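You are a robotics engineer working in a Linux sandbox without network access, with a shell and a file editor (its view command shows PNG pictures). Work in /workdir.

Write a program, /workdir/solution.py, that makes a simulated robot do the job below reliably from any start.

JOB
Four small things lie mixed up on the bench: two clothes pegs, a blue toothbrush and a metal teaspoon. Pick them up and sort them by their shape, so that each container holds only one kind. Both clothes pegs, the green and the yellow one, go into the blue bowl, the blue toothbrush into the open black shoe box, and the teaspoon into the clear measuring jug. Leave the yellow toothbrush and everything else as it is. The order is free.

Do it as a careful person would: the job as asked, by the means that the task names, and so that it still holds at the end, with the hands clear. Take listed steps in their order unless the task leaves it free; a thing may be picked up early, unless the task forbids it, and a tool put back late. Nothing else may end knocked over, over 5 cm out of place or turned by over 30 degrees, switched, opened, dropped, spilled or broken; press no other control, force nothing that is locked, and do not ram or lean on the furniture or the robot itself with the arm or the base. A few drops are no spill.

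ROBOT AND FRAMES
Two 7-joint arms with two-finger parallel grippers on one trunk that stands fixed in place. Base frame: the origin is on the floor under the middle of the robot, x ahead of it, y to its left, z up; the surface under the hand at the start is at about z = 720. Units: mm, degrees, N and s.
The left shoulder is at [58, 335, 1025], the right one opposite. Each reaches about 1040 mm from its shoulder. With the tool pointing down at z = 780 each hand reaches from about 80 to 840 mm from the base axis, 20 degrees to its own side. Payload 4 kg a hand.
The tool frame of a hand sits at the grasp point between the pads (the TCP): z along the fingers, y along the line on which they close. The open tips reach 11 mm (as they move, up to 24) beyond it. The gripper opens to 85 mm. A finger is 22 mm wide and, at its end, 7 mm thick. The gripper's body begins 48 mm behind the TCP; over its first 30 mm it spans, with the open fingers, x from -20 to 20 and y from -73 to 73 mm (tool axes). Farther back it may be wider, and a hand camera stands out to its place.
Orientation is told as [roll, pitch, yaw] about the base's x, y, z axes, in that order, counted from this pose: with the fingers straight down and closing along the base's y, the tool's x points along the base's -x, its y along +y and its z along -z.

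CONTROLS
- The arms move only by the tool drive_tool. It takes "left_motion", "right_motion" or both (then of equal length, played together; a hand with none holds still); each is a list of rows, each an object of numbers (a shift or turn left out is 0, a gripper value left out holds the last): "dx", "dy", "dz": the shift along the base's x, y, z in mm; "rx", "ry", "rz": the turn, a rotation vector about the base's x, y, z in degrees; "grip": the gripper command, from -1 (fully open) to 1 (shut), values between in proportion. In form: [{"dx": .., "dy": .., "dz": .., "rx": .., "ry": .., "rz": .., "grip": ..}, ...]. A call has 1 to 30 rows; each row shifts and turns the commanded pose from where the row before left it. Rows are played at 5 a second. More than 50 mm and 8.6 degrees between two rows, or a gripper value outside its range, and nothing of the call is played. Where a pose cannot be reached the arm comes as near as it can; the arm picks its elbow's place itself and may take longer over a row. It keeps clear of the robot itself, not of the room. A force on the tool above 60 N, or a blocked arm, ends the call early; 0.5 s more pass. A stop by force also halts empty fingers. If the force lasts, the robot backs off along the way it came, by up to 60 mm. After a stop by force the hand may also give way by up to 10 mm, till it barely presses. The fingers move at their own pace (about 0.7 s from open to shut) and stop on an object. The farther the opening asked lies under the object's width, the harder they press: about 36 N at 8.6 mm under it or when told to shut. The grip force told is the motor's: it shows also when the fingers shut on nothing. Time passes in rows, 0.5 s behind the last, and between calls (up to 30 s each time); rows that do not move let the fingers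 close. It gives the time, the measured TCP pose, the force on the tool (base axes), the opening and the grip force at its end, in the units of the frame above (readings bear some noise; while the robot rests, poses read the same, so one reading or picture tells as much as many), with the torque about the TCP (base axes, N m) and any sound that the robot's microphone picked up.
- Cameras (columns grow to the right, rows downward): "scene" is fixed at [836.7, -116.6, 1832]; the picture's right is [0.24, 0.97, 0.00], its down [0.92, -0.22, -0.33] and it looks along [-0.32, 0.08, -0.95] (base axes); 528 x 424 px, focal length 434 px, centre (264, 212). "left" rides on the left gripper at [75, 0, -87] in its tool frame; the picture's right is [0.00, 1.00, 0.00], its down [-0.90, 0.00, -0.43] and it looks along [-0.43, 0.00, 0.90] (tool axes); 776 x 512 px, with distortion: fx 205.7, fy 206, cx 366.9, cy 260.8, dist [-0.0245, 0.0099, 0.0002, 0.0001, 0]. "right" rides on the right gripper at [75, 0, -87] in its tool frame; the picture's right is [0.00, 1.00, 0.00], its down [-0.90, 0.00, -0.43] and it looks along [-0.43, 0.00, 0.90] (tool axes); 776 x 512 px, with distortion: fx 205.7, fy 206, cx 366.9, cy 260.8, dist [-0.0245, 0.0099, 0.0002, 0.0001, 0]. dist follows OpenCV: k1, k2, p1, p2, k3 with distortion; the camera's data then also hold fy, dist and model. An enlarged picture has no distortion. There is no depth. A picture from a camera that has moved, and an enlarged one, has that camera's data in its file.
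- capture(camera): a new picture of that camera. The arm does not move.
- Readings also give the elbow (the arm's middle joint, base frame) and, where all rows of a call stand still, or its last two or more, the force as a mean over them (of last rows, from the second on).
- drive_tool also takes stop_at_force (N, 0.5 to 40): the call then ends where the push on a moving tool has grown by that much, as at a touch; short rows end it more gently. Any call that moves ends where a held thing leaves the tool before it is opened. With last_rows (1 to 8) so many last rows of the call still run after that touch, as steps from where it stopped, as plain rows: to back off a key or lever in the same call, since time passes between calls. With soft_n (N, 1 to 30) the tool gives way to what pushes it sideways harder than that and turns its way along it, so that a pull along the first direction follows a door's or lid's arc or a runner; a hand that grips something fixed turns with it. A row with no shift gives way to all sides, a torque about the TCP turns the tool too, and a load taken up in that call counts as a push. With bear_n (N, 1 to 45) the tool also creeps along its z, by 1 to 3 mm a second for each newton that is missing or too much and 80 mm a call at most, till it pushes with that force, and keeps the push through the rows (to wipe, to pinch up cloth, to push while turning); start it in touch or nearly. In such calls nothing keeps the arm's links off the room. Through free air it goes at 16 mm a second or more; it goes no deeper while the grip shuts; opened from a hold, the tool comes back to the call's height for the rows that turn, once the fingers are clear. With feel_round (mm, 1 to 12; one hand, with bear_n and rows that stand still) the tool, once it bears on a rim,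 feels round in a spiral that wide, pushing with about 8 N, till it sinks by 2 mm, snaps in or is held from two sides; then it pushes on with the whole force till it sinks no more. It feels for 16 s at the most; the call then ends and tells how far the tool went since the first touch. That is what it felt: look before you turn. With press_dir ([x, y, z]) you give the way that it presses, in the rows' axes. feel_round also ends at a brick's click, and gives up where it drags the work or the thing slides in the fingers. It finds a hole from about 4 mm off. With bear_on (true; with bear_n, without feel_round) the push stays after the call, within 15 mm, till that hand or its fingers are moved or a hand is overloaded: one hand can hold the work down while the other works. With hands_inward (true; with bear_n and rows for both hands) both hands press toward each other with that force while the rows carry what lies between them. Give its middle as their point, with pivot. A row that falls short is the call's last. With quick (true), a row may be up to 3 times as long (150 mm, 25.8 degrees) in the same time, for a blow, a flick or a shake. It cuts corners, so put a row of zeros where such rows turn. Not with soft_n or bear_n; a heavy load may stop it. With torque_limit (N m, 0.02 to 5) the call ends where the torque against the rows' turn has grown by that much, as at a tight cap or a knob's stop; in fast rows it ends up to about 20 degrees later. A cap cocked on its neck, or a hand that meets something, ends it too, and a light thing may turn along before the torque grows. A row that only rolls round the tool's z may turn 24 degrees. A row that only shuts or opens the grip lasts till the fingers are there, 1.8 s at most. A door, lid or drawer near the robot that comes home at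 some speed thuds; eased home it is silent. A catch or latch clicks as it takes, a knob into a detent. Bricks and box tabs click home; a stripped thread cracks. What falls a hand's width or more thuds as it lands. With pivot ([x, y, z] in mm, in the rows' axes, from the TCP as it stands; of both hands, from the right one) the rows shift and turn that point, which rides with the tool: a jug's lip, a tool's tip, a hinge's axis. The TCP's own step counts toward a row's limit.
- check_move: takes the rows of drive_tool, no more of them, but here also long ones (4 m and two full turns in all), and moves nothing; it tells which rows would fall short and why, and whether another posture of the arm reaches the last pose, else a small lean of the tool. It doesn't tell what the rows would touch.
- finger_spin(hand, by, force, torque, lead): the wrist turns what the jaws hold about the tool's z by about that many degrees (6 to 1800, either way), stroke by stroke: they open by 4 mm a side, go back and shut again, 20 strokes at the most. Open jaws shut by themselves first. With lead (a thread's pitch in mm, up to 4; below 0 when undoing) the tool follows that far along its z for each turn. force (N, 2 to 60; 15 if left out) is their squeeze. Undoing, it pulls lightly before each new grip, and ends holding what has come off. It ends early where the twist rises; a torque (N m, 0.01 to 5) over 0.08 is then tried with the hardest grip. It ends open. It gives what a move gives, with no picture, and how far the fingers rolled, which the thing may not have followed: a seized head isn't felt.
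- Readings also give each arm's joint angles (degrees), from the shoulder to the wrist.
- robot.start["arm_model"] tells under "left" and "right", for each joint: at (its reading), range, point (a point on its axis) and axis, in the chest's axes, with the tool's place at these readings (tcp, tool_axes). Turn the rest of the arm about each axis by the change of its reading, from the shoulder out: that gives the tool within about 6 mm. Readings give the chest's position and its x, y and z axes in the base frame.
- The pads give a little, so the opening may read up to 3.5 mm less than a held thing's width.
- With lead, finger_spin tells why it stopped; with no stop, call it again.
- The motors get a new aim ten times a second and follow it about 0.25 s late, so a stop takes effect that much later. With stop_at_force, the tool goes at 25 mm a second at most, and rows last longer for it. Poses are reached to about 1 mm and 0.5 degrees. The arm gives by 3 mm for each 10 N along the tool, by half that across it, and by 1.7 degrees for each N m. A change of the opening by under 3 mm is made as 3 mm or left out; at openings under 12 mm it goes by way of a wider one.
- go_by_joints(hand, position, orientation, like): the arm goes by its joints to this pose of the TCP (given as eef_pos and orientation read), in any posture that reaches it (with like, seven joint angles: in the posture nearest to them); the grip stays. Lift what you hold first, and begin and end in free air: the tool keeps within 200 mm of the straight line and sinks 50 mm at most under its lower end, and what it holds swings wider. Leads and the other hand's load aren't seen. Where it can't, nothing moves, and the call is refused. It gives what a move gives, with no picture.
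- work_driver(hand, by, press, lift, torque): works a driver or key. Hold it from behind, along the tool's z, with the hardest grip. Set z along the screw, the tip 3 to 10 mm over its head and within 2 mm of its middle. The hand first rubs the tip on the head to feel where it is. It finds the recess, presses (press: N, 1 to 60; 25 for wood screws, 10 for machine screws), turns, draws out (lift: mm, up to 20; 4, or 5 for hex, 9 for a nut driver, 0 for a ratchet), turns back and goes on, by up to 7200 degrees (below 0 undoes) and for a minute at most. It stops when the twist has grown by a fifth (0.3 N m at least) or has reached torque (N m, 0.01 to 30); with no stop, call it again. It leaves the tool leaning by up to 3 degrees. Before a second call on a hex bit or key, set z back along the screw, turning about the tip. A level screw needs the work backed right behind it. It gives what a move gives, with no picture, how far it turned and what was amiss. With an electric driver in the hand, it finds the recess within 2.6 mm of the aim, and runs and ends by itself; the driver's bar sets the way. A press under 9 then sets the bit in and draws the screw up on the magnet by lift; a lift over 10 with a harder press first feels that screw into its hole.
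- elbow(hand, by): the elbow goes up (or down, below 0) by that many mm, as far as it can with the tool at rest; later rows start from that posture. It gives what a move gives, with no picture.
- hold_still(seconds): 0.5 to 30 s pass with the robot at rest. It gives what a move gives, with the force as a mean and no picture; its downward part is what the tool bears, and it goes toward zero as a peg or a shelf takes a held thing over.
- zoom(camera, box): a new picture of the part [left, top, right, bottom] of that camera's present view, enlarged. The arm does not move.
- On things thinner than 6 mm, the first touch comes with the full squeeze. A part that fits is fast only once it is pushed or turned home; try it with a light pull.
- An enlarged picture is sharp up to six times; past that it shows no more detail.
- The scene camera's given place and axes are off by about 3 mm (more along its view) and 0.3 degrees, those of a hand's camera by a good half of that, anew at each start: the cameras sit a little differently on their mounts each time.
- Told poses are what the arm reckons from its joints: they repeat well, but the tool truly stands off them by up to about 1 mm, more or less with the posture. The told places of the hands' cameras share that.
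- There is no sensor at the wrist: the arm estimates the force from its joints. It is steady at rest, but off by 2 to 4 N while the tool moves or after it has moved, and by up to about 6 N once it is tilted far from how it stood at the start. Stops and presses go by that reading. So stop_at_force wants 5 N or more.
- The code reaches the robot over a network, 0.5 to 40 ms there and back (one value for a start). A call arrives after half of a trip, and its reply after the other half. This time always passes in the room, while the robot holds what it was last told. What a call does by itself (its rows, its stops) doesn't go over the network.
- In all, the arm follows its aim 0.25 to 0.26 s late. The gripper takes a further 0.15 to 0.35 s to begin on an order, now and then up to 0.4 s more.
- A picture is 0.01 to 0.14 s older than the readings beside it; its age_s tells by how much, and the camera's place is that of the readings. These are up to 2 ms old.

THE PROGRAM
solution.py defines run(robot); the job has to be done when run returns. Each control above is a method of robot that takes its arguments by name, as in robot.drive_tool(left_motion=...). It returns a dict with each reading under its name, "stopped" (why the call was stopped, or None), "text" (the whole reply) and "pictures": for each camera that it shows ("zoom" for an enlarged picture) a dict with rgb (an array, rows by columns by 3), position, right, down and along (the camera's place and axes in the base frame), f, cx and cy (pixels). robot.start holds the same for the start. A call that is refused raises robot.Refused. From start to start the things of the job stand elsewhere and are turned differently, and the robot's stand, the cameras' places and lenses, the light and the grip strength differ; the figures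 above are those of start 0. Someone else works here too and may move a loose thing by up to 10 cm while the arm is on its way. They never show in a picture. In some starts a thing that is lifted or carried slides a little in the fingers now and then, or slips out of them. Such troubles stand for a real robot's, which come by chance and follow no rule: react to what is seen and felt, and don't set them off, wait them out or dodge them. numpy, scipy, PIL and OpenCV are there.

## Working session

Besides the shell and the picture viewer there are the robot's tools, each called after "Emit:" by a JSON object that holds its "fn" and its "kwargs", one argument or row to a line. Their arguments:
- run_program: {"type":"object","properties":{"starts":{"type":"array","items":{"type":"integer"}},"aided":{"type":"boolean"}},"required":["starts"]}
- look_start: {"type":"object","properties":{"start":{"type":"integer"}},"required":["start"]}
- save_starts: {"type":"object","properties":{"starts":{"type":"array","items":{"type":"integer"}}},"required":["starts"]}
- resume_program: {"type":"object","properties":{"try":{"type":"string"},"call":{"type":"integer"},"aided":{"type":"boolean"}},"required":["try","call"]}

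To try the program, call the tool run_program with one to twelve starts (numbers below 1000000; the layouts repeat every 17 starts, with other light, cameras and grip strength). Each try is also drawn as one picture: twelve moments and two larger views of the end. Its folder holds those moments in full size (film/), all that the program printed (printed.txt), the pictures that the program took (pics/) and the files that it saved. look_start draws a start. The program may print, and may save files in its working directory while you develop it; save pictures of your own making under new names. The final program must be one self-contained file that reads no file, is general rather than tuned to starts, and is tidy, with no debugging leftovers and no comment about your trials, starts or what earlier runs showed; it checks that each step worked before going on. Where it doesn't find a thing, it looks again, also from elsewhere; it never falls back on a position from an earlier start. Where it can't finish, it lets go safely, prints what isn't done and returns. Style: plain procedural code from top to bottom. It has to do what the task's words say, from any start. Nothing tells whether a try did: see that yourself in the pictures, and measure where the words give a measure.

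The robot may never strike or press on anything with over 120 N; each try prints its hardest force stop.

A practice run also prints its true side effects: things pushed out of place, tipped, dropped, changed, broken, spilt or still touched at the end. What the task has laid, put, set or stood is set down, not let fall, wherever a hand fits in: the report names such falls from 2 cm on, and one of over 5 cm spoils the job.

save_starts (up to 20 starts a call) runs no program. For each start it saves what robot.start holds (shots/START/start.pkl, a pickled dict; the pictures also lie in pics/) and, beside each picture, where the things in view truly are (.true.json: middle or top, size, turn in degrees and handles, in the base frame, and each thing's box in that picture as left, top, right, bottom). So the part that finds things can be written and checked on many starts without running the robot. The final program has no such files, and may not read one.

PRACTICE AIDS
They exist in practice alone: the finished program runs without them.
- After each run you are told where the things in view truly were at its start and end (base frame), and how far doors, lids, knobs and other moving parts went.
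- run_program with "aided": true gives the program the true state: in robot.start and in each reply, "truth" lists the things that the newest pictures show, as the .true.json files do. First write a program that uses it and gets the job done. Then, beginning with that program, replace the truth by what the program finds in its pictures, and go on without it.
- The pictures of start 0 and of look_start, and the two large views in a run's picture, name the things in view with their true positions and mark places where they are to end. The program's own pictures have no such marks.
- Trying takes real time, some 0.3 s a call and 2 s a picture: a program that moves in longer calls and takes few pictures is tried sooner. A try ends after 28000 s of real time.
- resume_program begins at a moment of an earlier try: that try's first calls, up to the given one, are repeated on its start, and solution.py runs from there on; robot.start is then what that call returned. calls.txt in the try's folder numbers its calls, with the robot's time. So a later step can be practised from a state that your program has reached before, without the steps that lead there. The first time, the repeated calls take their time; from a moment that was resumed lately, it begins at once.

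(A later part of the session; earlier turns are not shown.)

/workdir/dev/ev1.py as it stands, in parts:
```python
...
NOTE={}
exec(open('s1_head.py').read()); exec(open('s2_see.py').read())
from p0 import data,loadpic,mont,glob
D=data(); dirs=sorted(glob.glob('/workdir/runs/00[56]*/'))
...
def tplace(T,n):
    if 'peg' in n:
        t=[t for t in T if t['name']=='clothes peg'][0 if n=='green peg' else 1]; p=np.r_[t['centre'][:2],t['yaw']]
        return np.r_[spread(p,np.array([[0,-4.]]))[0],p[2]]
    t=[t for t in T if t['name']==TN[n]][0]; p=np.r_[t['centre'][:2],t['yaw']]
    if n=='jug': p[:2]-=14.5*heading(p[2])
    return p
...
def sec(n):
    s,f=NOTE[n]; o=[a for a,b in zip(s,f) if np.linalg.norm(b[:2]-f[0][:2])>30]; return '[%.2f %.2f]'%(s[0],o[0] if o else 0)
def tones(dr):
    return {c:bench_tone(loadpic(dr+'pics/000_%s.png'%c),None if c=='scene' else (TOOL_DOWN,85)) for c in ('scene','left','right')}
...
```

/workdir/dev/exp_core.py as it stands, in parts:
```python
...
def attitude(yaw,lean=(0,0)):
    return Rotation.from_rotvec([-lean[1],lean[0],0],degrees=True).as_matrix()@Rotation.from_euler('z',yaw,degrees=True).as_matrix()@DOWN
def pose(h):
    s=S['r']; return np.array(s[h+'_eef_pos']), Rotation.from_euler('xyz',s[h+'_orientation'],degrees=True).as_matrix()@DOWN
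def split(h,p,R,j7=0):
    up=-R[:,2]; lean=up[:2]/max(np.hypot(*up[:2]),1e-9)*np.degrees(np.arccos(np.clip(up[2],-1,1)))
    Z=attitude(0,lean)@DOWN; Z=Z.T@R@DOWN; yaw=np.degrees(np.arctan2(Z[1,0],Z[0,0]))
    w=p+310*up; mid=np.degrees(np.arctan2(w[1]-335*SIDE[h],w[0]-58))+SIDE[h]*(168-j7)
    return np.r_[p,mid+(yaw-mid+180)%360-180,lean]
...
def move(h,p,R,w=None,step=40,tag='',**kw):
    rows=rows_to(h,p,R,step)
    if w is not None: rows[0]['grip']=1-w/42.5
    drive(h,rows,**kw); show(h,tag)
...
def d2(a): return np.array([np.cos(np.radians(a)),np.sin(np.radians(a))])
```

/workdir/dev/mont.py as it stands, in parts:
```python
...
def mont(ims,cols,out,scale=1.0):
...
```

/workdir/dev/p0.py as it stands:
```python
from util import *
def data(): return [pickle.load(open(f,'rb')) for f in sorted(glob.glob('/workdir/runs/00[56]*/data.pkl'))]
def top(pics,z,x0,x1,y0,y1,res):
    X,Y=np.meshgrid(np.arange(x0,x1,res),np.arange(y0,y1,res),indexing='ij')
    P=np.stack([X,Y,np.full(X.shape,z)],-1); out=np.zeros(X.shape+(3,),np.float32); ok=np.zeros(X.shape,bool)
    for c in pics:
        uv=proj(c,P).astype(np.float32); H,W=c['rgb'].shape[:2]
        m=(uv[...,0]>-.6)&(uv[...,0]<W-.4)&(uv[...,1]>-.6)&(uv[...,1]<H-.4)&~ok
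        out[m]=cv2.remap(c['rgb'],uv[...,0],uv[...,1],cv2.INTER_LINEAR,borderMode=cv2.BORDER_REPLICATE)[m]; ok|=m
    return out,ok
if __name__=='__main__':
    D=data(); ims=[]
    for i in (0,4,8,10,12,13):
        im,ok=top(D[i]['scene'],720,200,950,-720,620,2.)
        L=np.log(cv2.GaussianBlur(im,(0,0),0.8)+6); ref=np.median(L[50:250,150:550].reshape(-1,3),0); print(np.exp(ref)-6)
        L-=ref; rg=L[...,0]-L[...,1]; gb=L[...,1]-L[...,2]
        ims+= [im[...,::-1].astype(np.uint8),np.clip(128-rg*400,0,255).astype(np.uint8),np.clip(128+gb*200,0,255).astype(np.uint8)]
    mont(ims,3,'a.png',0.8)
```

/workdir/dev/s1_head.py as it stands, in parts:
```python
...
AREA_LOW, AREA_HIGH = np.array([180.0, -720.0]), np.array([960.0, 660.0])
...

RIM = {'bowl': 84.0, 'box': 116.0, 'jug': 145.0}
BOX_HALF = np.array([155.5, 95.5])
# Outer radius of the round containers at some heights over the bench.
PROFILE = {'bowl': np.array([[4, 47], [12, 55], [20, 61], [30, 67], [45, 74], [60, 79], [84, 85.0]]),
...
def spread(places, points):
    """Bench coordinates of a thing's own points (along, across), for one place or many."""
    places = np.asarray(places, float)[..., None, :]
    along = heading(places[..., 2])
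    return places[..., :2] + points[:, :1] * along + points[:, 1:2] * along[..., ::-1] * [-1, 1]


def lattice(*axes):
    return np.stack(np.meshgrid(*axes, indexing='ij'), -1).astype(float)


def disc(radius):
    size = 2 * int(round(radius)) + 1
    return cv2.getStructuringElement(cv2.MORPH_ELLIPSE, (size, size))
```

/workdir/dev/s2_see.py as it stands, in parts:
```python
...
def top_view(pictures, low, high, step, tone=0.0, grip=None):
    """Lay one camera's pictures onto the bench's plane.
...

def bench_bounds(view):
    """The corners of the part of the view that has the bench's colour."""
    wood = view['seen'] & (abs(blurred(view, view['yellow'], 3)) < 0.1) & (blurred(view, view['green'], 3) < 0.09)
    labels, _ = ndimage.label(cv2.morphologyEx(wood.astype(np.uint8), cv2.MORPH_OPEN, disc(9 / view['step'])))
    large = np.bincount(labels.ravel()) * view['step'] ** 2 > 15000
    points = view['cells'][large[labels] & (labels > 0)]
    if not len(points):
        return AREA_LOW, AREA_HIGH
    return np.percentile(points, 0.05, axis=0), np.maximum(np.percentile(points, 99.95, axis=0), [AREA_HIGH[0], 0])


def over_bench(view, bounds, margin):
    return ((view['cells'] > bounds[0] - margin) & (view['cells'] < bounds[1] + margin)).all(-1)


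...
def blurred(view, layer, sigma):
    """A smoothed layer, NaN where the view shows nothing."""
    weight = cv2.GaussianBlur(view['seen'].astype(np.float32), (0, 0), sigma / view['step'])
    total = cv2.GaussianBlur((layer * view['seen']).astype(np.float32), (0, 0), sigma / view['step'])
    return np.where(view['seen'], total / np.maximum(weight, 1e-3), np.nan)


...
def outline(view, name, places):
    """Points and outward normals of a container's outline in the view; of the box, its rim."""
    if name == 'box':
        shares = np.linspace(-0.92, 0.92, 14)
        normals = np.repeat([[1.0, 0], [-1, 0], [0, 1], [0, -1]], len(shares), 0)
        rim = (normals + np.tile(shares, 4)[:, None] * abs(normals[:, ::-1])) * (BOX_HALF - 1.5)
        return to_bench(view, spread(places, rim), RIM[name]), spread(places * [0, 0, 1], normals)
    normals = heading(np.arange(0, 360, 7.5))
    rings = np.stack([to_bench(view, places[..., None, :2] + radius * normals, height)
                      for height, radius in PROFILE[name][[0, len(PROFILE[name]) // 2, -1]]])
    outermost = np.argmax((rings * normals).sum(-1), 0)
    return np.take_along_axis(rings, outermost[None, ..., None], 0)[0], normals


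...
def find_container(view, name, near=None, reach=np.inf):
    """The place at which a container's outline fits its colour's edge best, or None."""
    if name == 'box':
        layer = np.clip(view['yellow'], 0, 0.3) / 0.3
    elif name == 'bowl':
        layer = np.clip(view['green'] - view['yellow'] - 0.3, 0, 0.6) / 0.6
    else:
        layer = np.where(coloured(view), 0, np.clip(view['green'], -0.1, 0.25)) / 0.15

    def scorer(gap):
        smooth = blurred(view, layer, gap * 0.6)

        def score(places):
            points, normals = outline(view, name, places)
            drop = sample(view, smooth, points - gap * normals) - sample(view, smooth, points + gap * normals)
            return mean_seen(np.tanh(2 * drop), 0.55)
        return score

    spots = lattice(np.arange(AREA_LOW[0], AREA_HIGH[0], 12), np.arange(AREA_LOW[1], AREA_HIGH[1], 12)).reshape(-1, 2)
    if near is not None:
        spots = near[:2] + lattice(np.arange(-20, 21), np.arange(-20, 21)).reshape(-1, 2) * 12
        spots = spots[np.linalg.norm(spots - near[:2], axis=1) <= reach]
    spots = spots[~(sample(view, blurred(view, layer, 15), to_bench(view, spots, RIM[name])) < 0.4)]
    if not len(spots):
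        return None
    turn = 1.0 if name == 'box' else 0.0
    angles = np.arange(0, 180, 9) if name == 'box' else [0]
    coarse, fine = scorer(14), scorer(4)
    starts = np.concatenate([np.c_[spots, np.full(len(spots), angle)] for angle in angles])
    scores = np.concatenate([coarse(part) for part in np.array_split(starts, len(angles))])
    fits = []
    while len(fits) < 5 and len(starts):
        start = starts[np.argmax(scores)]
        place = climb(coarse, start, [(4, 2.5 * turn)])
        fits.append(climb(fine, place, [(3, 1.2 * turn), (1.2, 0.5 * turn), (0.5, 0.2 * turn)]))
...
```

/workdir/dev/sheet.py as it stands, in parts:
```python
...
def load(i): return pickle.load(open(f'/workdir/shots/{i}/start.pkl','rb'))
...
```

View /workdir/dev/a.png

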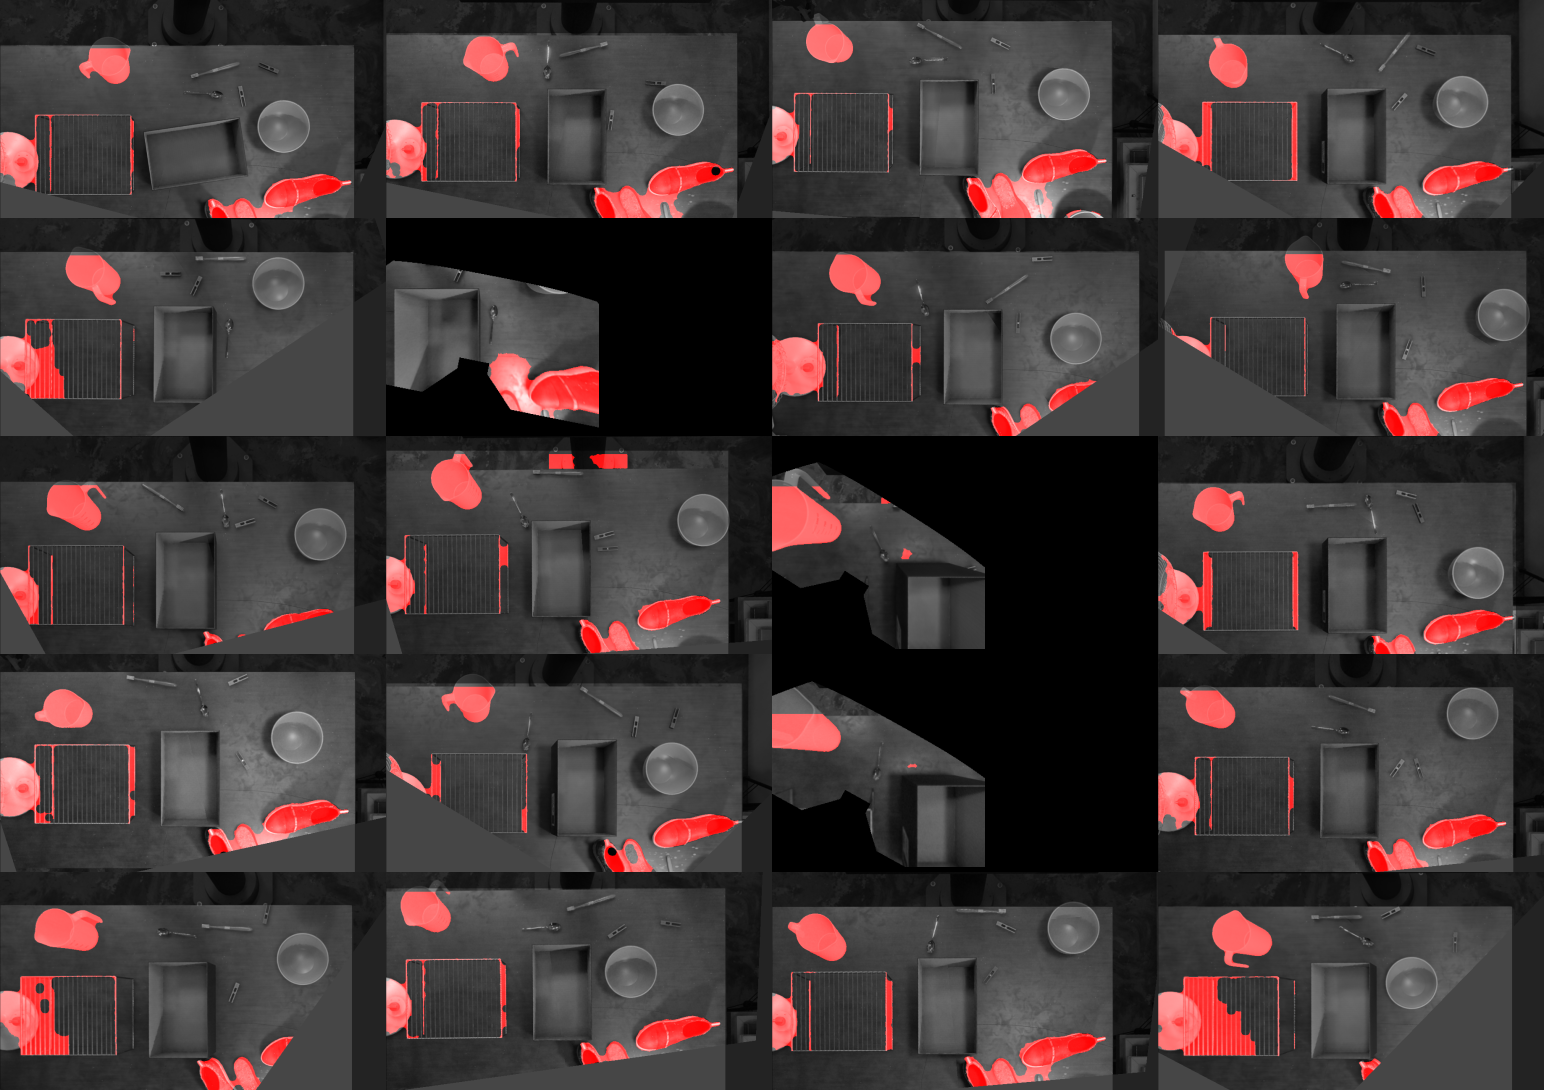

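```bash
cd /workdir && cat > dev/e4.py <<'E'
import pickle
def run(robot):
    S['robot']=robot; S['r']=robot.start; out=[]
    print(robot.start['arm_model']['left'])
    rng=np.random.default_rng(1)
    h='left'
    R=attitude(45); move(h,[480,200,930],R,w=20)
    a=split(h,*pose(h),S['r'][h+'_joint angles'][6])
    for i in range(900):
        p=np.array([rng.uniform(250,780),rng.uniform(-450,520),rng.choice([744,744,820])])
        l=rng.choice([0,15,25,35,50])*d2(rng.uniform(0,360)); R=attitude(rng.uniform(0,360),l)
        w=p-310*R[:,2]
        if np.linalg.norm(w-[58,335,1025])>790: continue
        b=split(h,p,R); hov=b.copy(); hov[2]=930
        rows=[]
        for u0,v0,n in((a,hov,14),(hov,b,2)):
            for k in range(n):
                u,v=u0+(v0-u0)*k/n,u0+(v0-u0)*(k+1)/n
                rv=Rotation.from_matrix(attitude(v[3],v[4:])@attitude(u[3],u[4:]).T).as_rotvec(degrees=True)
                rows.append(dict(zip(['dx','dy','dz','rx','ry','rz'],map(float,np.r_[(v-u)[:3],rv]))))
        try: r=robot.check_move(left_motion=rows); t=r['text']
        except robot.Refused as e: t='REFUSED '+str(e)
        out.append((b,t))
    print({k:v for k,v in r.items() if k!='text'})
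    pickle.dump(out,open('reach.pkl','wb'))
E
cat dev/exp_core.py dev/e4.py > solution.py
```

```text
(no output)
```

Emit:
{"fn": "run_program", "kwargs": {
  "starts": [0],
  "aided": true
}}

```text
start 0: the program ran to its end; ended at 18 s after 686 calls; force stops 0; side effects: none; picture: runs/007_start0/film.png
truly, at the start (base frame, mm): clothes peg middle [429.0, 240.0, 725.0], turned 67.0 degrees; rinsing bowl middle [644.0, 263.0, 762.0], turned 7.0 degrees; clothes peg middle [530.0, 142.0, 725.0], turned -169.0 degrees; spare toothbrush middle [438.0, 49.0, 728.0], turned -74.0 degrees; shoe box middle [735.0, -29.0, 778.0], turned 98.0 degrees; teaspoon middle [521.0, 8.0, 727.0], turned 85.0 degrees; measuring jug middle [438.0, -316.0, 792.0], turned -70.0 degrees; peg arm middle [438.0, 244.0, 725.0], turned to -0.0 degrees (shut 0.0, open 13.0); peg arm middle [522.0, 147.0, 725.0], turned to -0.0 degrees (shut 0.0, open 13.0)
truly, at the end (base frame, mm): clothes peg middle [429.0, 240.0, 725.0], turned 67.0 degrees; rinsing bowl middle [644.0, 263.0, 762.0], turned 7.0 degrees; clothes peg middle [530.0, 142.0, 725.0], turned -169.0 degrees; spare toothbrush middle [438.0, 49.0, 728.0], turned -74.0 degrees; shoe box middle [735.0, -29.0, 778.0], turned 98.0 degrees; teaspoon middle [521.0, 8.0, 727.0], turned 85.0 degrees; measuring jug middle [438.0, -316.0, 792.0], turned -70.0 degrees; peg arm middle [438.0, 244.0, 725.0], turned to -0.0 degrees (shut 0.0, open 13.0); peg arm middle [522.0, 147.0, 725.0], turned to -0.0 degrees (shut 0.0, open 13.0); wet trainer middle [859.0, 344.0, 775.0], turned -76.0 degrees
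truly, parts that move: peg arm turns from 0 (shut) to 13 (open) degrees: -0 at the start, -0 to -0 on the way, -0 at the end; peg arm turns from 0 (shut) to 13 (open) degrees: -0 at the start, -0 to -0 on the way, -0 at the end
{'at': [-21.26, 18.38, -60.01, 81.75, 15.89, 88.82, 142.22], 'range': [[-175.0, 175.0], [-126.0, 126.0], [-175.0, 175.0], [2.0, 145.0], [-175.0, 175.0], [-117.0, 117.0], [-175.0, 175.0]], 'point': [[60.0, 330.0, -128.4], [58.1, 335.0, 0.0], [117.6, 365.0, 199.6], [175.7, 384.2, 401.0], [336.7, 251.7, 398.7], [420.3, 186.7, 396.6], [420.4, 186.6, 229.1]], 'axis': [[0.0, 0.0, -1.0], [-0.3625, 0.932, 0.0], [0.2939, 0.1143, 0.949], [0.5848, 0.7638, -0.2731], [0.7905, -0.6122, -0.0198], [0.6123, 0.7906, 0.0006], [0.001, 0.0, -1.0]], 'slides': [False, False, False, False, False, False, False], 'tcp': [420.5, 186.6, 87.1], 'tool_axes': [[-1.0, -0.0003, -0.001], [-0.0003, 1.0, 0.0], [0.001, 0.0, -1.0]]}
 t 1.9 [479.9, 199.1, 929.6] [0.0, 0.2, 45.1] F [-1.5, -0.8, 0.7] w 19.6 0.2 J [-10.1, 30.6, -40.8, 96.8, 22.1, 61.0, 97.3]  
{'stopped': None, 'every row is in reach': '', 'truth': [{'name': 'clothes peg', 'centre': [429.0, 240.0, 725.0], 'size': [72.0, 9.0, 10.0], 'yaw': 67.0, 'tilt': 0, 'foot_top_z': [720.0, 730.0]}, {'name': 'rinsing bowl', 'centre': [644.0, 263.0, 762.0], 'size': [167.0, 167.0, 84.0], 'yaw': 7.0, 'tilt': 0, 'foot_top_z': [720.0, 804.0]}, {'name': 'clothes peg', 'centre': [530.0, 142.0, 725.0], 'size': [72.0, 9.0, 10.0], 'yaw': -169.0, 'tilt': 0, 'foot_top_z': [720.0, 730.0]}, {'name': 'spare toothbrush', 'centre': [438.0, 49.0, 728.0], 'size': [179.0, 14.0, 16.0], 'yaw': -74.0, 'tilt': 1, 'foot_top_z': [718.0, 737.0]}, {'name': 'shoe box', 'centre': [735.0, -29.0, 778.0], 'size': [311.0, 191.0, 116.0], 'yaw': 98.0, 'tilt': 0, 'foot_top_z':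 [720.0, 836.0]}, {'name': 'teaspoon', 'centre': [521.0, 8.0, 727.0], 'size': [140.0, 29.0, 14.0], 'yaw': 85.0, 'tilt': 0, 'foot_top_z': [720.0, 734.0], 'handles': [[519.0, -11.0, 727.0]]}, {'name': 'measuring jug', 'centre': [438.0, -316.0, 792.0], 'size': [173.0, 120.0, 145.0], 'yaw': -70.0, 'tilt': 0, 'foot_top_z': [720.0, 865.0], 'handles': [[465.0, -391.0, 800.0]]}, {'name': 'peg arm', 'centre': [438.0, 244.0, 725.0], 'moves': 'turns', 'axis': [0.0, 0.0, -1.0], 'pivot': [431.0, 239.0, 725.0], 'now': -0.0, 'shut_open': [0.0, 13.0]}, {'name': 'peg arm', 'centre': [522.0, 147.0, 725.0], 'moves': 'turns', 'axis': [0.0, 0.0, -1.0], 'pivot': [530.0, 144.0, 725.0], 'now': -0.0, 'shut_open': [0.0, 13.0]}, {'name': 'wet trainer', 'centre': [859.0, 344.0, 775.0], 'size': [263.0, 93.0, 110.0], 'yaw': -76.0, 'tilt': 0, 'foot_top_z': [720.0, 830.0]}], 'pictures': {}}
```

```bash
cd /workdir && cat > dev/r1.py <<'E'
import pickle,re,collections,numpy as np,sys
sys.path.insert(0,'dev')
from exp_core import *
o=pickle.load(open('runs/007_start0/reach.pkl','rb'))
print(len(o)); 
c=collections.Counter(re.sub(r'[-\d.]+','#',t.split('\n')[0])[-170:] for b,t in o)
for k,v in c.most_common(8): print(v,k)
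rows=[]
for b,t in o:
    R=attitude(b[3],b[4:]); w=b[:3]-310*R[:,2]; d=w-[58,335,1025]
    az=np.degrees(np.arctan2(d[1],d[0])); ok='every row' in t
    h=d+[0,0,930-b[2]]
    rad=b[4:]@d2(az); tan=b[4:]@d2(az+90)
    rows.append((ok,np.linalg.norm(d),np.linalg.norm(h),b[3]-az-168,rad,tan,w[0],w[1],b[2]))
A=np.array(rows,float)
def tab(col,edges,m):
    print(' '.join('%d:%d/%d'%(e,A[m&(A[:,col]>=e)&(A[:,col]<f),0].sum(),(m&(A[:,col]>=e)&(A[:,col]<f)).sum()) for e,f in zip(edges,edges[1:])))
yawok=abs(A[:,3])<140
tab(2,list(range(100,400,30))+list(range(400,700,100))+list(range(700,820,10)),yawok)
mid=(A[:,1]>330)&(A[:,2]<715)
tab(3,list(range(-180,181,15)),mid)
np.set_printoptions(suppress=True,linewidth=200)
print(A[mid&yawok&(A[:,0]==0)].round())
print(A[(A[:,1]<330)&yawok].round()[np.argsort(A[(A[:,1]<330)&yawok,1])])
E
python3 dev/r1.py
```

```text
685
465 every row is in reach
61 is at the shoulder); short by # mm and # degrees; no clear posture reaches the last pose from here; it does with the tool turned by [#, #, #] degrees about the base axes)
31  meet the other arm; short by # mm and # degrees; no clear posture reaches the last pose from here; it does with the tool turned by [#, #, #] degrees about the base axes)
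22 ould fall short: row #, #, #, #, #, #, #, #, #, # (row #: the arm would meet the other arm; short by # mm and # degrees; another posture of the arm reaches the last pose)
16 d would fall short: row #, #, #, #, #, #, #, #, # (row #: the arm would meet the other arm; short by # mm and # degrees; another posture of the arm reaches the last pose)
15 d fall short: row #, #, #, #, #, #, #, #, #, #, # (row #: the arm would meet the other arm; short by # mm and # degrees; another posture of the arm reaches the last pose)
13 hand would fall short: row #, #, #, #, #, #, #, # (row #: the arm would meet the other arm; short by # mm and # degrees; another posture of the arm reaches the last pose)
13 ft hand would fall short: row #, #, #, #, #, #, # (row #: the arm would meet the other arm; short by # mm and # degrees; another posture of the arm reaches the last pose)
100:0/1 130:0/0 160:0/1 190:0/4 220:0/2 250:3/7 280:8/11 310:21/22 340:20/20 370:28/28 400:89/92 500:77/104 600:75/108 700:18/22 710:7/11 720:4/9 730:7/13 740:1/11 750:0/16 760:0/3 770:0/17 780:0/7 790:0/13 800:0/10
-180:15/18 -165:17/21 -150:16/17 -135:10/13 -120:17/21 -105:22/27 -90:16/24 -75:16/17 -60:13/15 -45:18/23 -30:18/21 -15:14/17 0:11/14 15:19/23 30:25/31 45:10/13 60:16/21 75:13/16 90:12/13 105:15/19 120:15/19 135:14/19 150:20/24 165:15/23
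[[   0.  567.  597.   66.   16.  -19.  251. -198.  744.]
 [   0.  505.  548.  -15.    0.    0.  313. -101.  744.]
 [   0.  605.  642.  123.    0.    0.  390. -170.  744.]
 [   0.  565.  601.   38.   15.    3.  377. -132.  744.]
 [   0.  499.  523.  -98.  -19.  -29.  329.  -83.  744.]
 [   0.  677.  701.  -56.   -6.  -14.  444. -214.  820.]
 [   0.  629.  656.  116.   24.   -8.  437. -167.  744.]
 [   0.  472.  495.  -78.  -35.   -5.  303.  -65.  820.]
 [   0.  528.  569.   23.    0.    0.  336. -113.  744.]
 [   0.  550.  554.   27.  -47.  -17.  150. -201.  744.]
 [   0.  434.  483.  111.    0.    0.  309.  -18.  744.]
 [   0.  513.  540.   67.   24.    6.  355.  -76.  820.]
 [   0.  586.  607.  -89.  -35.   -5.  304. -196.  744.]
 [   0.  589.  617.    4.  -23.    9.  270. -214.  744.]
 [   0.  530.  562.  -95.    0.    0.  352.  -94.  820.]
 [   0.  641.  673.   55.   -2.   15.  436. -182.  744.]
 [   0.  603.  631.  128.   21.   14.  445. -128.  744.]
 [   0.  588.  623.  -33.   -8.  -13.  330. -186.  744.]
 [   0.  690.  714.   43.   -3.  -25.  229. -333.  744.]
 [   0.  679.  704.   12.    0.    0.  421. -229.  820.]
 [   0.  525.  548.   81.   32.  -14.  370.  -86.  744.]
 [   0.  574.  578.  -95.  -39.  -32.  286. -185.  744.]
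 [   0.  533.  574.  -10.    0.    0.  392.  -78.  744.]
 [   0.  467.  503.  133.  -23.  -10.  262.  -85.  744.]
 [   0.  611.  647.  -18.    0.    0.  312. -220.  744.]
 [   0.  574.  604.  -61.   25.   -0.  340. -165.  744.]
 [   0.  548.  577.   60.   -8.   13.  333. -129.  820.]
 [   0.  642.  669. -120.    0.    0.  278. -259.  820.]
 [   0.  613.  633.  -36.    4.  -35.  391. -180.  744.]
 [   0.  546.  568.   37.   -7.   34.  383. -102.  744.]
 [   0.  674.  682.   58.  -49.   -9.  381. -256.  820.]
 [   0.  512.  540.  -85.    7.  -24.  230. -141.  820.]
 [   0.  481.  504.   64.  -32.  -13.  385.  -14.  820.]
 [   0.  647.  673.   37.   11.  -22.  216. -292.  744.]
 [   0.  462.  505.  -78.    6.  -14.  385.    9.  744.]
 [   0.  666.  697.  109.   -9.   12.  385. -245.  744.]
 [   0.  624.  642.   88.   22.  -27.  343. -218.  820.]
 [   0.  675.  708. -106.    0.    0.  437. -223.  744.]
 [   0.  647.  672.  -77.  -14.    6.  448. -173.  820.]
 [   0.  648.  674.  -92.   21.   13.  404. -213.  744.]
 [   0.  602.  639.   85.    0.    0.  464. -109.  744.]
 [   0.  638.  656.   40.  -27.   22.  355. -228.  820.]
 [   0.  538.  569.  -35.  -22.   13.  340. -124.  744.]
 [   0.  553.  574.  138.   30.  -18.  264. -177.  744.]
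 [   0.  689.  692.  -25.   47.   16.  730.  461.  744.]
 [   0.  653.  671.  -40.   -2.  -35.  306. -268.  820.]
 [   0.  636.  645.  -16.   25.  -43.   50. -301.  820.]
 [   0.  660.  686. -118.    0.    0.  429. -200.  820.]
 [   0.  638.  656. -102.   34.    6.  394. -206.  820.]
 [   0.  519.  552. -123.    0.    0.  312. -105.  820.]
 [   0.  530.  571.  -85.    0.    0.  426.  -45.  744.]
 [   0.  445.  493.  130.    0.    0.  252.  -65.  744.]
 [   0.  635.  654.   68.   -5.  -35.  369. -218.  744.]
 [   0.  653.  679.   19.    0.    0.  295. -264.  820.]
 [   0.  559.  581.   74.   18.  -30.  188. -208.  744.]
 [   0.  667.  685. -109.   -3.   35.  417. -227.  744.]
 [   0.  590.  614.  -50.  -24.    8.  290. -202.  820.]
 [   0.  474.  516.   96.   -0.   15.  408.   15.  744.]
 [   0.  618.  644.  136.   11.  -10.  218. -254.  820.]
 [   0.  613.  633. -130.  -11.  -33.  319. -219.  744.]
 [   0.  576.  579.  -81.  -49.  -11.  203. -216.  744.]
 [   0.  591.  595.    1.    6.  -50.   22. -249.  744.]
 [   0.  697.  700.   31.   50.   -5.  708.  571.  744.]
 [   0.  565.  595.  105.  -21.  -13.  403. -112.  744.]
 [   0.  563.  588.  -36.  -23.  -11.  236. -193.  820.]
 [   0.  577.  596.   15.   12.  -33.  110. -237.  820.]
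 [   0.  689.  714.  -13.  -10.  -23.  413. -255.  744.]
 [   0.  690.  707. -125.   -8.   34.  425. -248.  744.]
 [   0.  604.  638.  -83.   15.   -3.  391. -169.  744.]]
[[   0.   82.  105. -133.   -6.  -50.   56.  326.  744.]
 [   0.  137.  208.  -36.  -35.   -2.  192.  337.  744.]
 [   0.  145.  223.  -16.  -25.    4.  179.  357.  820.]
 [   0.  155.  216.  125.  -35.   -2.  202.  362.  820.]
 [   0.  163.  176.  120.    6.   50.   54.  476.  744.]
 [   0.  177.  269.   31.   -5.   14.  231.  365.  744.]
 [   0.  180.  191.   38.  -49.    9.  178.  230.  744.]
 [   0.  182.  257. -115.  -14.    5.  190.  417.  820.]
 [   0.  185.  212.   22.  -33.   38.  243.  329.  820.]
 [   0.  192.  280.  -83.  -15.    3.  249.  340.  744.]
 [   0.  193.  268. -103.  -18.  -18.  150.  165.  744.]
 [   0.  210.  281.   58.  -11.   23.  175.  509.  744.]
 [   0.  225.  310. -115.    0.    0.  271.  401.  744.]
 [   0.  225.  292. -104.  -22.  -12.  277.  283.  744.]
 [   0.  228.  312.  -58.    0.    0.  283.  351.  744.]
 [   0.  230.  239.  118.  -35.  -36.  120.  129.  744.]
 [   1.  231.  297. -123.  -14.   21.  287.  305.  744.]
 [   1.  238.  319.  -61.    0.    0.  291.  301.  744.]
 [   1.  244.  307.   82.  -23.   -9.  243.  176.  744.]
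 [   1.  244.  324.   75.    0.    0.  288.  260.  744.]
 [   1.  250.  323.   78.    8.  -13.  299.  270.  744.]
 [   1.  252.  313.   18.    2.  -25.  309.  354.  744.]
 [   1.  255.  275.   81.  -34.   36.  311.  368.  820.]
 [   1.  255.  333. -136.    0.    0.  268.  477.  744.]
 [   1.  262.  282.  -55.   17.  -47.  301.  237.  820.]
 [   1.  262.  270.    2.  -48.   15.  206.  135.  744.]
 [   1.  263.  322.  134.  -24.    6.  280.  194.  744.]
 [   1.  263.  339.  -41.    0.    0.  264.  496.  744.]
 [   1.  265.  308.  -80.  -27.   23.  310.  413.  744.]
 [   1.  268.  288. -116.  -17.  -47.  232.  131.  820.]
 [   1.  268.  276.   81.  -28.   42.  278.  205.  744.]
 [   1.  272.  339. -112.    3.  -15.  325.  289.  744.]
 [   1.  273.  346.  -51.    0.    0.  274.  171.  744.]
 [   1.  274.  347.   89.    0.    0.  288.  189.  744.]
 [   1.  276.  349.   47.    0.    0.  312.  438.  744.]
 [   1.  278.  351. -103.    0.    0.  281.  171.  744.]
 [   1.  282.  300.  -98.   19.   46.  230.  558.  820.]
 [   1.  288.  340.  136.   -0.  -15.  330.  330.  820.]
 [   1.  288.  307. -130.  -49.   -8.  279.  150.  820.]
 [   1.  290.  297.  -22.  -50.   -2.  203.   97.  744.]
 [   1.  291.  355.  105.  -12.    9.  341.  272.  744.]
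 [   1.  294.  333.  108.  -35.   -1.  340.  413.  744.]
 [   1.  294.  330.   92.  -19.   29.  324.  451.  820.]
 [   1.  295.  346.   85.  -12.   10.  337.  324.  820.]
 [   1.  295.  350.   31.    0.    0.  283.  495.  820.]
 [   1.  300.  368.  -76.    0.    0.  338.  438.  744.]
 [   1.  302.  355.  -29.  -11.  -22.  187.   62.  744.]
 [   1.  304.  354.  -40.   12.   10.  337.  259.  820.]
 [   1.  307.  373.   86.    0.    0.  357.  272.  744.]
 [   1.  309.  315.  -89.    6.  -50.  103.   41.  744.]
 [   1.  309.  326.   46.  -21.  -45.  200.   61.  820.]
 [   1.  309.  376.    1.    0.    0.  282.  124.  744.]
 [   1.  310.  327.   60.  -48.   13.  306.  149.  820.]
 [   1.  310.  345.  125.  -18.   30.  355.  261.  820.]
 [   1.  313.  374.  105.  -15.   -4.  368.  376.  744.]
 [   1.  313.  330.  108.   22.  -45.  180.   46.  820.]
 [   1.  314.  351.   42.  -23.  -26.  270.  105.  744.]
 [   1.  314.  365.    0.   -2.   25.  344.  465.  744.]
 [   1.  315.  357.  -90.    5.   24.  359.  385.  820.]
 [   1.  316.  352.   23.   27.   22.  361.  418.  744.]
 [   1.  316.  376.   27.   -7.  -13.  363.  253.  744.]
 [   1.  319.  335.  -74.   13.   48.  360.  437.  820.]
 [   1.  319.  326.  -70.  -15.   48.  355.  251.  744.]
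 [   1.  321.  327.   52.   31.  -40.  233.   79.  744.]
 [   1.  321.  328.  -68.   -4.   50.  368.  345.  744.]
 [   1.  323.  329.  136.   31.   39.  274.  561.  744.]
 [   1.  324.  330.  -98.   31.  -40.  286.  120.  744.]
 [   1.  325.  331.  116.  -47.  -18.  269.  103.  744.]
 [   1.  325.  360.   69.  -26.  -23.  119.   17.  744.]
 [   1.  325.  375.   35.  -16.  -19.  266.   85.  744.]
 [   1.  326.  385.  -28.  -13.   -7.  353.  197.  744.]
 [   1.  327.  362.  -20.  -35.    1.  367.  439.  744.]
 [   1.  328.  391. -135.    0.    0.  293.  109.  744.]
 [   1.  330.  365.   95.   -2.   35.  289.  569.  744.]]
```

```bash
cd /workdir && sed -i "s/^rows=\[\]/o=[(b,t) for b,t in o if 'other arm' not in t]; rows=[]/; /argsort/d" dev/r1.py && python3 dev/r1.py | tail -n +10; cd dev; python3 - <<'E'
from ev1 import *
for n in ['wet trainer','toothbrush','old toothbrush']:
    pass
import json
names={}
for f in sorted(glob.glob('/workdir/shots/*/pics/*scene.true.json')):
    for t in json.load(open(f)) if isinstance(json.load(open(f)),list) else json.load(open(f))['things']:
        if 'size' in t: names.setdefault(t['name'],[]).append(t['centre']+t['size']+[t['yaw']])
for k,v in names.items(): v=np.array(v); print(k,len(v),v.min(0),v.max(0))
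E
```

```text
100:0/1 130:0/0 160:0/1 190:0/4 220:0/2 250:3/7 280:8/11 310:21/22 340:20/20 370:28/28 400:89/89 500:77/79 600:75/77 700:18/18 710:7/7 720:4/4 730:7/8 740:1/4 750:0/13 760:0/1 770:0/10 780:0/2 790:0/11 800:0/7
-180:15/15 -165:17/17 -150:16/16 -135:10/10 -120:17/17 -105:22/22 -90:16/16 -75:16/16 -60:13/13 -45:18/18 -30:18/19 -15:14/14 0:11/11 15:19/21 30:25/26 45:10/10 60:16/16 75:13/13 90:12/12 105:15/15 120:15/15 135:14/14 150:20/20 165:15/17
[[   0.  550.  554.   27.  -47.  -17.  150. -201.  744.]
 [   0.  689.  692.  -25.   47.   16.  730.  461.  744.]
 [   0.  697.  700.   31.   50.   -5.  708.  571.  744.]
 [   0.  577.  596.   15.   12.  -33.  110. -237.  820.]]
clothes peg 34 [ 283. -108.  725.   72.    9.   10. -177.] [655. 334. 725.  72.   9.  10. 178.]
rinsing bowl 17 [ 408.  139.  762.  167.  167.   84. -178.] [678. 470. 762. 167. 167.  84. 178.]
spare toothbrush 17 [ 286. -177.  728.  179.   14.   16. -124.] [438. 125. 728. 179.  14.  16. 105.]
shoe box 17 [620. -90. 778. 311. 191. 116.   0.] [735.  10. 778. 311. 191. 116.  98.]
teaspoon 17 [ 345. -247.  727.  140.   29.   14. -166.] [608.  97. 727. 140.  29.  14. 174.]
measuring jug 17 [ 333. -524.  792.  173.  120.  145. -158.] [ 464. -186.  792.  173.  120.  145.  166.]
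wire drying stand 4 [ 638. -435.  784.  306.  256.  128.  -90.] [ 688. -385.  784.  306.  256.  128.  -90.]
```

```bash
cd /workdir/dev && python3 - <<'E'
s=open('s1_head.py').read()
s=s.replace("""RIM = {'bowl': 84.0, 'box': 116.0, 'jug': 145.0}
BOX_HALF = np.array([155.5, 95.5])
""","""RIM = {'bowl': 84.0, 'box': 116.0, 'jug': 145.0, 'rack': 128.0}
HALF = {'box': np.array([155.5, 95.5]), 'rack': np.array([153.0, 128.0])}
""")
open('s1_head.py','w').write(s)
s=open('s2_see.py').read()
s=s.replace("""of the box, its rim.\"\"\"
    if name == 'box':""","""of the box or rack, its rim.\"\"\"
    if name in HALF:""").replace("(BOX_HALF - 1.5)","(HALF[name] - 1.5)")
s=s.replace("""    if name == 'box':
        corners = spread(place, lattice([-1, 1], [-1, 1]).reshape(-1, 2) * BOX_HALF)""","""    if name in HALF:
        corners = spread(place, lattice([-1, 1], [-1, 1]).reshape(-1, 2) * HALF[name])""")
s=s.replace("""    else:
        layer = np.where(coloured""","""    elif name == 'rack':
        wires = np.nan_to_num(blurred(view, view['light'], 0.8) - blurred(view, view['light'], 3))
        wires = np.where(np.nan_to_num(blurred(view, view['green'], 1.5) - blurred(view, view['green'], 6)) > 0, wires, 0)
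        layer = cv2.morphologyEx(np.clip(wires / 0.06, 0, 1), cv2.MORPH_CLOSE, disc(12 / view['step']))
    else:
        layer = np.where(coloured""")
s=s.replace("turn = 1.0 if name == 'box' else 0.0","turn = float(name in HALF)").replace("np.arange(0, 180, 9) if name == 'box' else [0]","np.arange(0, 180, 9) if name in HALF else [0]")
a=s.index("def bench_bounds"); b=s.index("def over_bench")
s=s[:a]+'''def bench_bounds(view):
    """The bench's corners: its front and left edges are where its colour ends."""
    wood = (abs(blurred(view, view['yellow'], 2)) < 0.1) & (blurred(view, view['green'], 2) < 0.09)
    x, y = view['cells'][:, 0, 0], view['cells'][0, :, 1]
    rows = (wood.sum(1) / np.maximum(view['seen'].sum(1), 1) - 0.5)[x < 480]
    front = x[np.argmin(np.cumsum(rows))]
    strip = (x > front) & (x < front + 200)
    columns = np.where(y > 300, wood[strip].sum(0) - 0.4 * view['seen'][strip].sum(0), 1)
    return np.array([front, AREA_LOW[1]]), np.array([AREA_HIGH[0], y[np.argmax(np.cumsum(columns))]])


'''+s[b:]
open('s2_see.py','w').write(s)
E
cat > ev4.py <<'E'
from ev1 import *
ims=[]
for i,(d,dr) in enumerate(zip(D,dirs)):
    tone=tones(dr); T=d['truth']; t0=time.time()
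    v=top_view(d['scene'],AREA_LOW,AREA_HIGH,1.5,tone['scene']); B=bench_bounds(v)
    r=find_container(v,'rack'); b=tplace(T,'box')
    print(i,B[0][0],B[1][1],None if r is None else (r-b).round(),sec('rack'),round(time.time()-t0,1))
E
python3 ev4.py
```

```text
0 343.5 544.5 [  -1. -352.   -8.] [0.56 0.52] 3.7
1 304.5 534.0 None [0.42 0.39] 4.5
2 253.5 495.0 [  19. -347.   90.] [0.52 0.51] 3.6
3 303.0 537.0 [  18. -346.   90.] [0.73 0.50] 4.2
4 300.0 543.0 [  16. -347.   90.] [0.76 0.53] 3.9
5 301.5 591.0 [  18. -343.   90.] [0.53 0.48] 3.6
6 297.0 595.5 [  13. -337.   90.] [0.66 0.61] 4.0
7 343.5 544.5 [  12. -348.   90.] [0.68 0.42] 4.0
8 300.0 498.0 [  18. -340.   91.] [0.67 0.45] 4.1
9 348.0 543.0 [  16. -343.   90.] [0.66 0.47] 4.0
10 243.0 547.5 [-119.  648.   -0.] [0.48 0.43] 4.6
11 295.5 552.0 [  13. -341.   90.] [0.81 0.61] 3.7
12 297.0 324.0 [-458. -257.   91.] [0.45 0.43] 4.9
13 298.5 538.5 [  15. -348.   90.] [0.67 0.52] 3.9
14 243.0 489.0 [  15. -333.   90.] [0.49 0.42] 4.4
15 303.0 300.0 None [0.45 0.44] 4.5
16 303.0 549.0 [  18. -335.   90.] [0.74 0.54] 3.6
```

```bash
cd /workdir/dev && cat > ev5.py <<'E'
from ev1 import *
ims=[]
for i in (1,10,12,15):
    d=D[i]; tone=tones(dirs[i]); b=tplace(d['truth'],'box')
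    v=top_view(d['scene'],b[:2]+[-260,-580],b[:2]+[200,-80],1.5,tone['scene'])
    w=np.nan_to_num(blurred(v, v['light'], 0.8) - blurred(v, v['light'], 3))
    g=np.nan_to_num(blurred(v, v['green'], 1.5) - blurred(v, v['green'], 6))
    ims+=[np.clip(128+x,0,255).astype(np.uint8) for x in (v['light']*120,w*600,v['green']*600,g*1500)]
mont(ims,4,'a.png')
E
python3 ev5.py
```

```text
(no output)
```

View /workdir/dev/a.png

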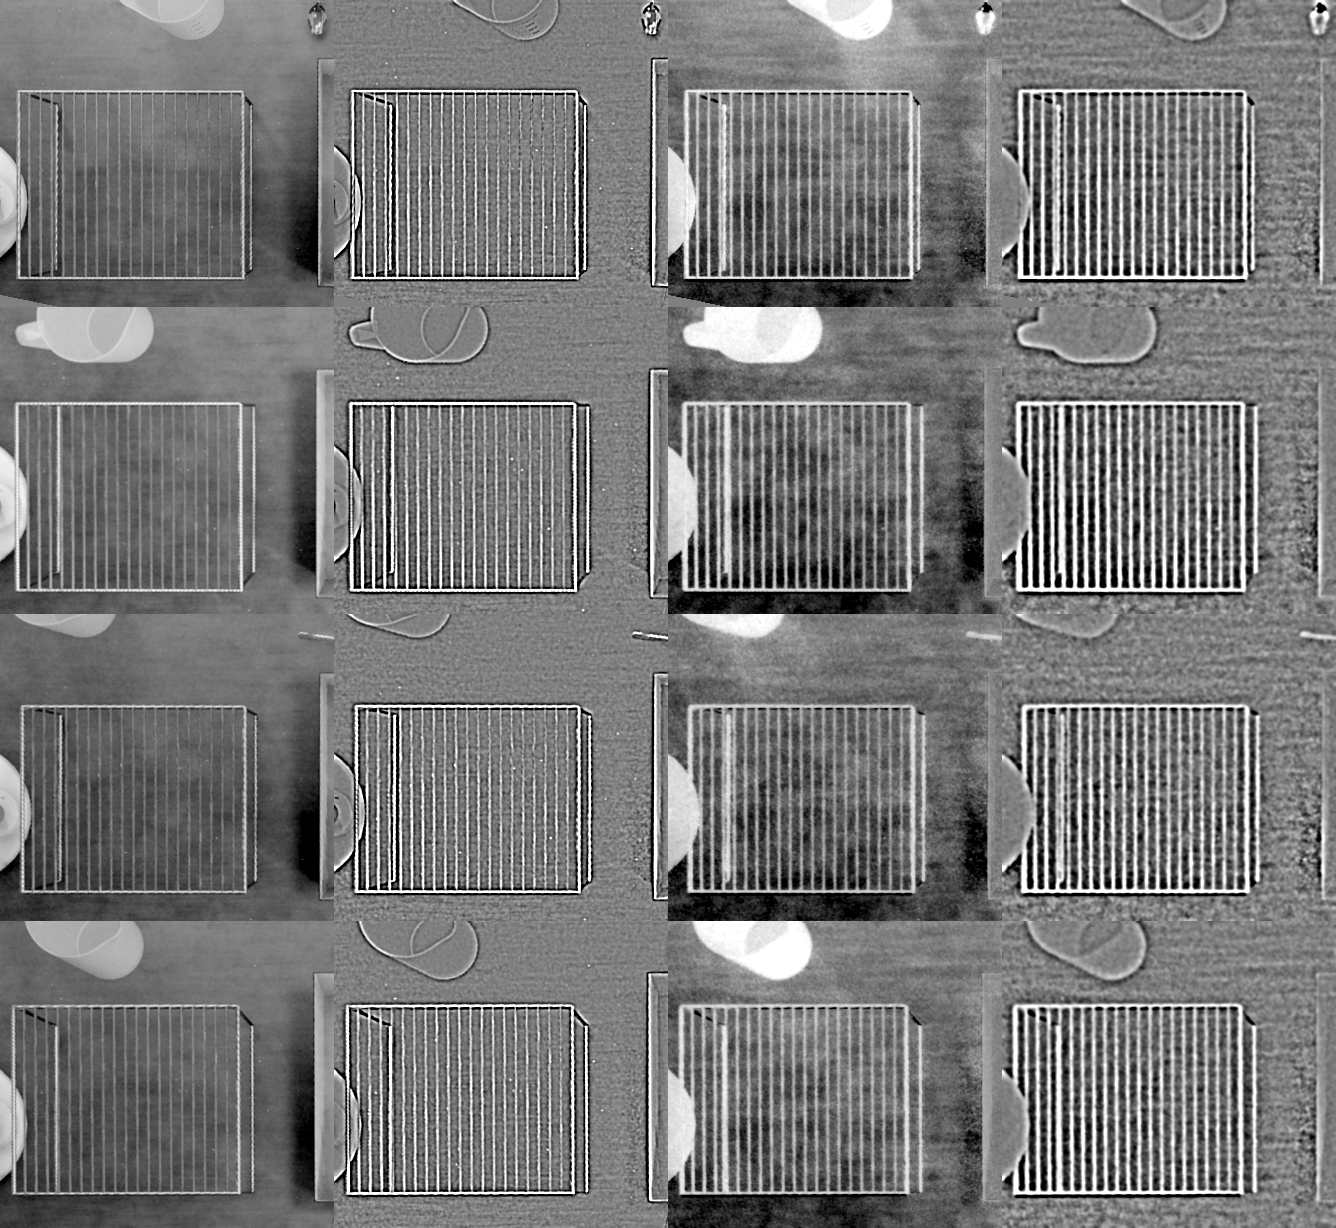

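```bash
cd /workdir/dev && python3 - <<'E'
s=open('s2_see.py').read()
a=s.index("        wires = np.nan_to_num(blurred(view, view['light']"); b=s.index("    else:\n        layer = np.where(coloured")
s=s[:a]+'''        wires = np.nan_to_num(blurred(view, view['green'], 1.8) - blurred(view, view['green'], 7))
        layer = cv2.morphologyEx(np.clip(wires / 0.02 - 0.7, 0, 1), cv2.MORPH_CLOSE, disc(14 / view['step']))
'''+s[b:]
s=s.replace("""    wood = (abs(blurred(view, view['yellow'], 2)) < 0.1) & (blurred(view, view['green'], 2) < 0.09)
""","""    wood = (abs(blurred(view, view['yellow'], 2)) < 0.1) & (blurred(view, view['green'], 2) < 0.09)
""").replace("strip = (x > front) & (x < front + 200)","strip = (x > front) & (x < front + 400)").replace("- 0.4 * view['seen'][strip].sum(0), 1)","- 0.25 * view['seen'][strip].sum(0), 1)")
open('s2_see.py','w').write(s)
E
python3 ev4.py
```

```text
0 343.5 544.5 [-499.  -30.  -98.] [0.67 0.64] 2.7
1 304.5 534.0 [-470.   -9.   -0.] [0.61 0.61] 2.7
2 253.5 495.0 [  19. -333.   89.] [0.64 0.47] 2.4
3 303.0 538.5 [  18. -345.   90.] [0.81 0.65] 2.9
4 300.0 543.0 [  15. -345.   90.] [0.74 0.66] 3.3
5 301.5 591.0 [  17. -321.   89.] [0.60 0.51] 2.6
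6 297.0 597.0 [  13. -338.   91.] [0.75 0.67] 2.9
7 343.5 544.5 [  12. -346.   90.] [0.75 0.58] 2.8
8 300.0 501.0 [  17. -314.   90.] [0.61 0.46] 2.7
9 348.0 544.5 [  16. -344.   90.] [0.74 0.53] 2.6
10 243.0 547.5 [  12. -328.   90.] [0.56 0.47] 3.0
11 295.5 552.0 [  13. -341.   90.] [0.85 0.63] 2.8
12 297.0 547.5 [  14. -343.   90.] [0.54 0.43] 2.7
13 298.5 538.5 [  15. -348.   90.] [0.73 0.63] 2.8
14 243.0 492.0 [  15. -334.   91.] [0.57 0.40] 3.1
15 303.0 495.0 [  21. -329.   90.] [0.57 0.47] 2.8
16 303.0 549.0 [  18. -334.   90.] [0.77 0.65] 3.1
```

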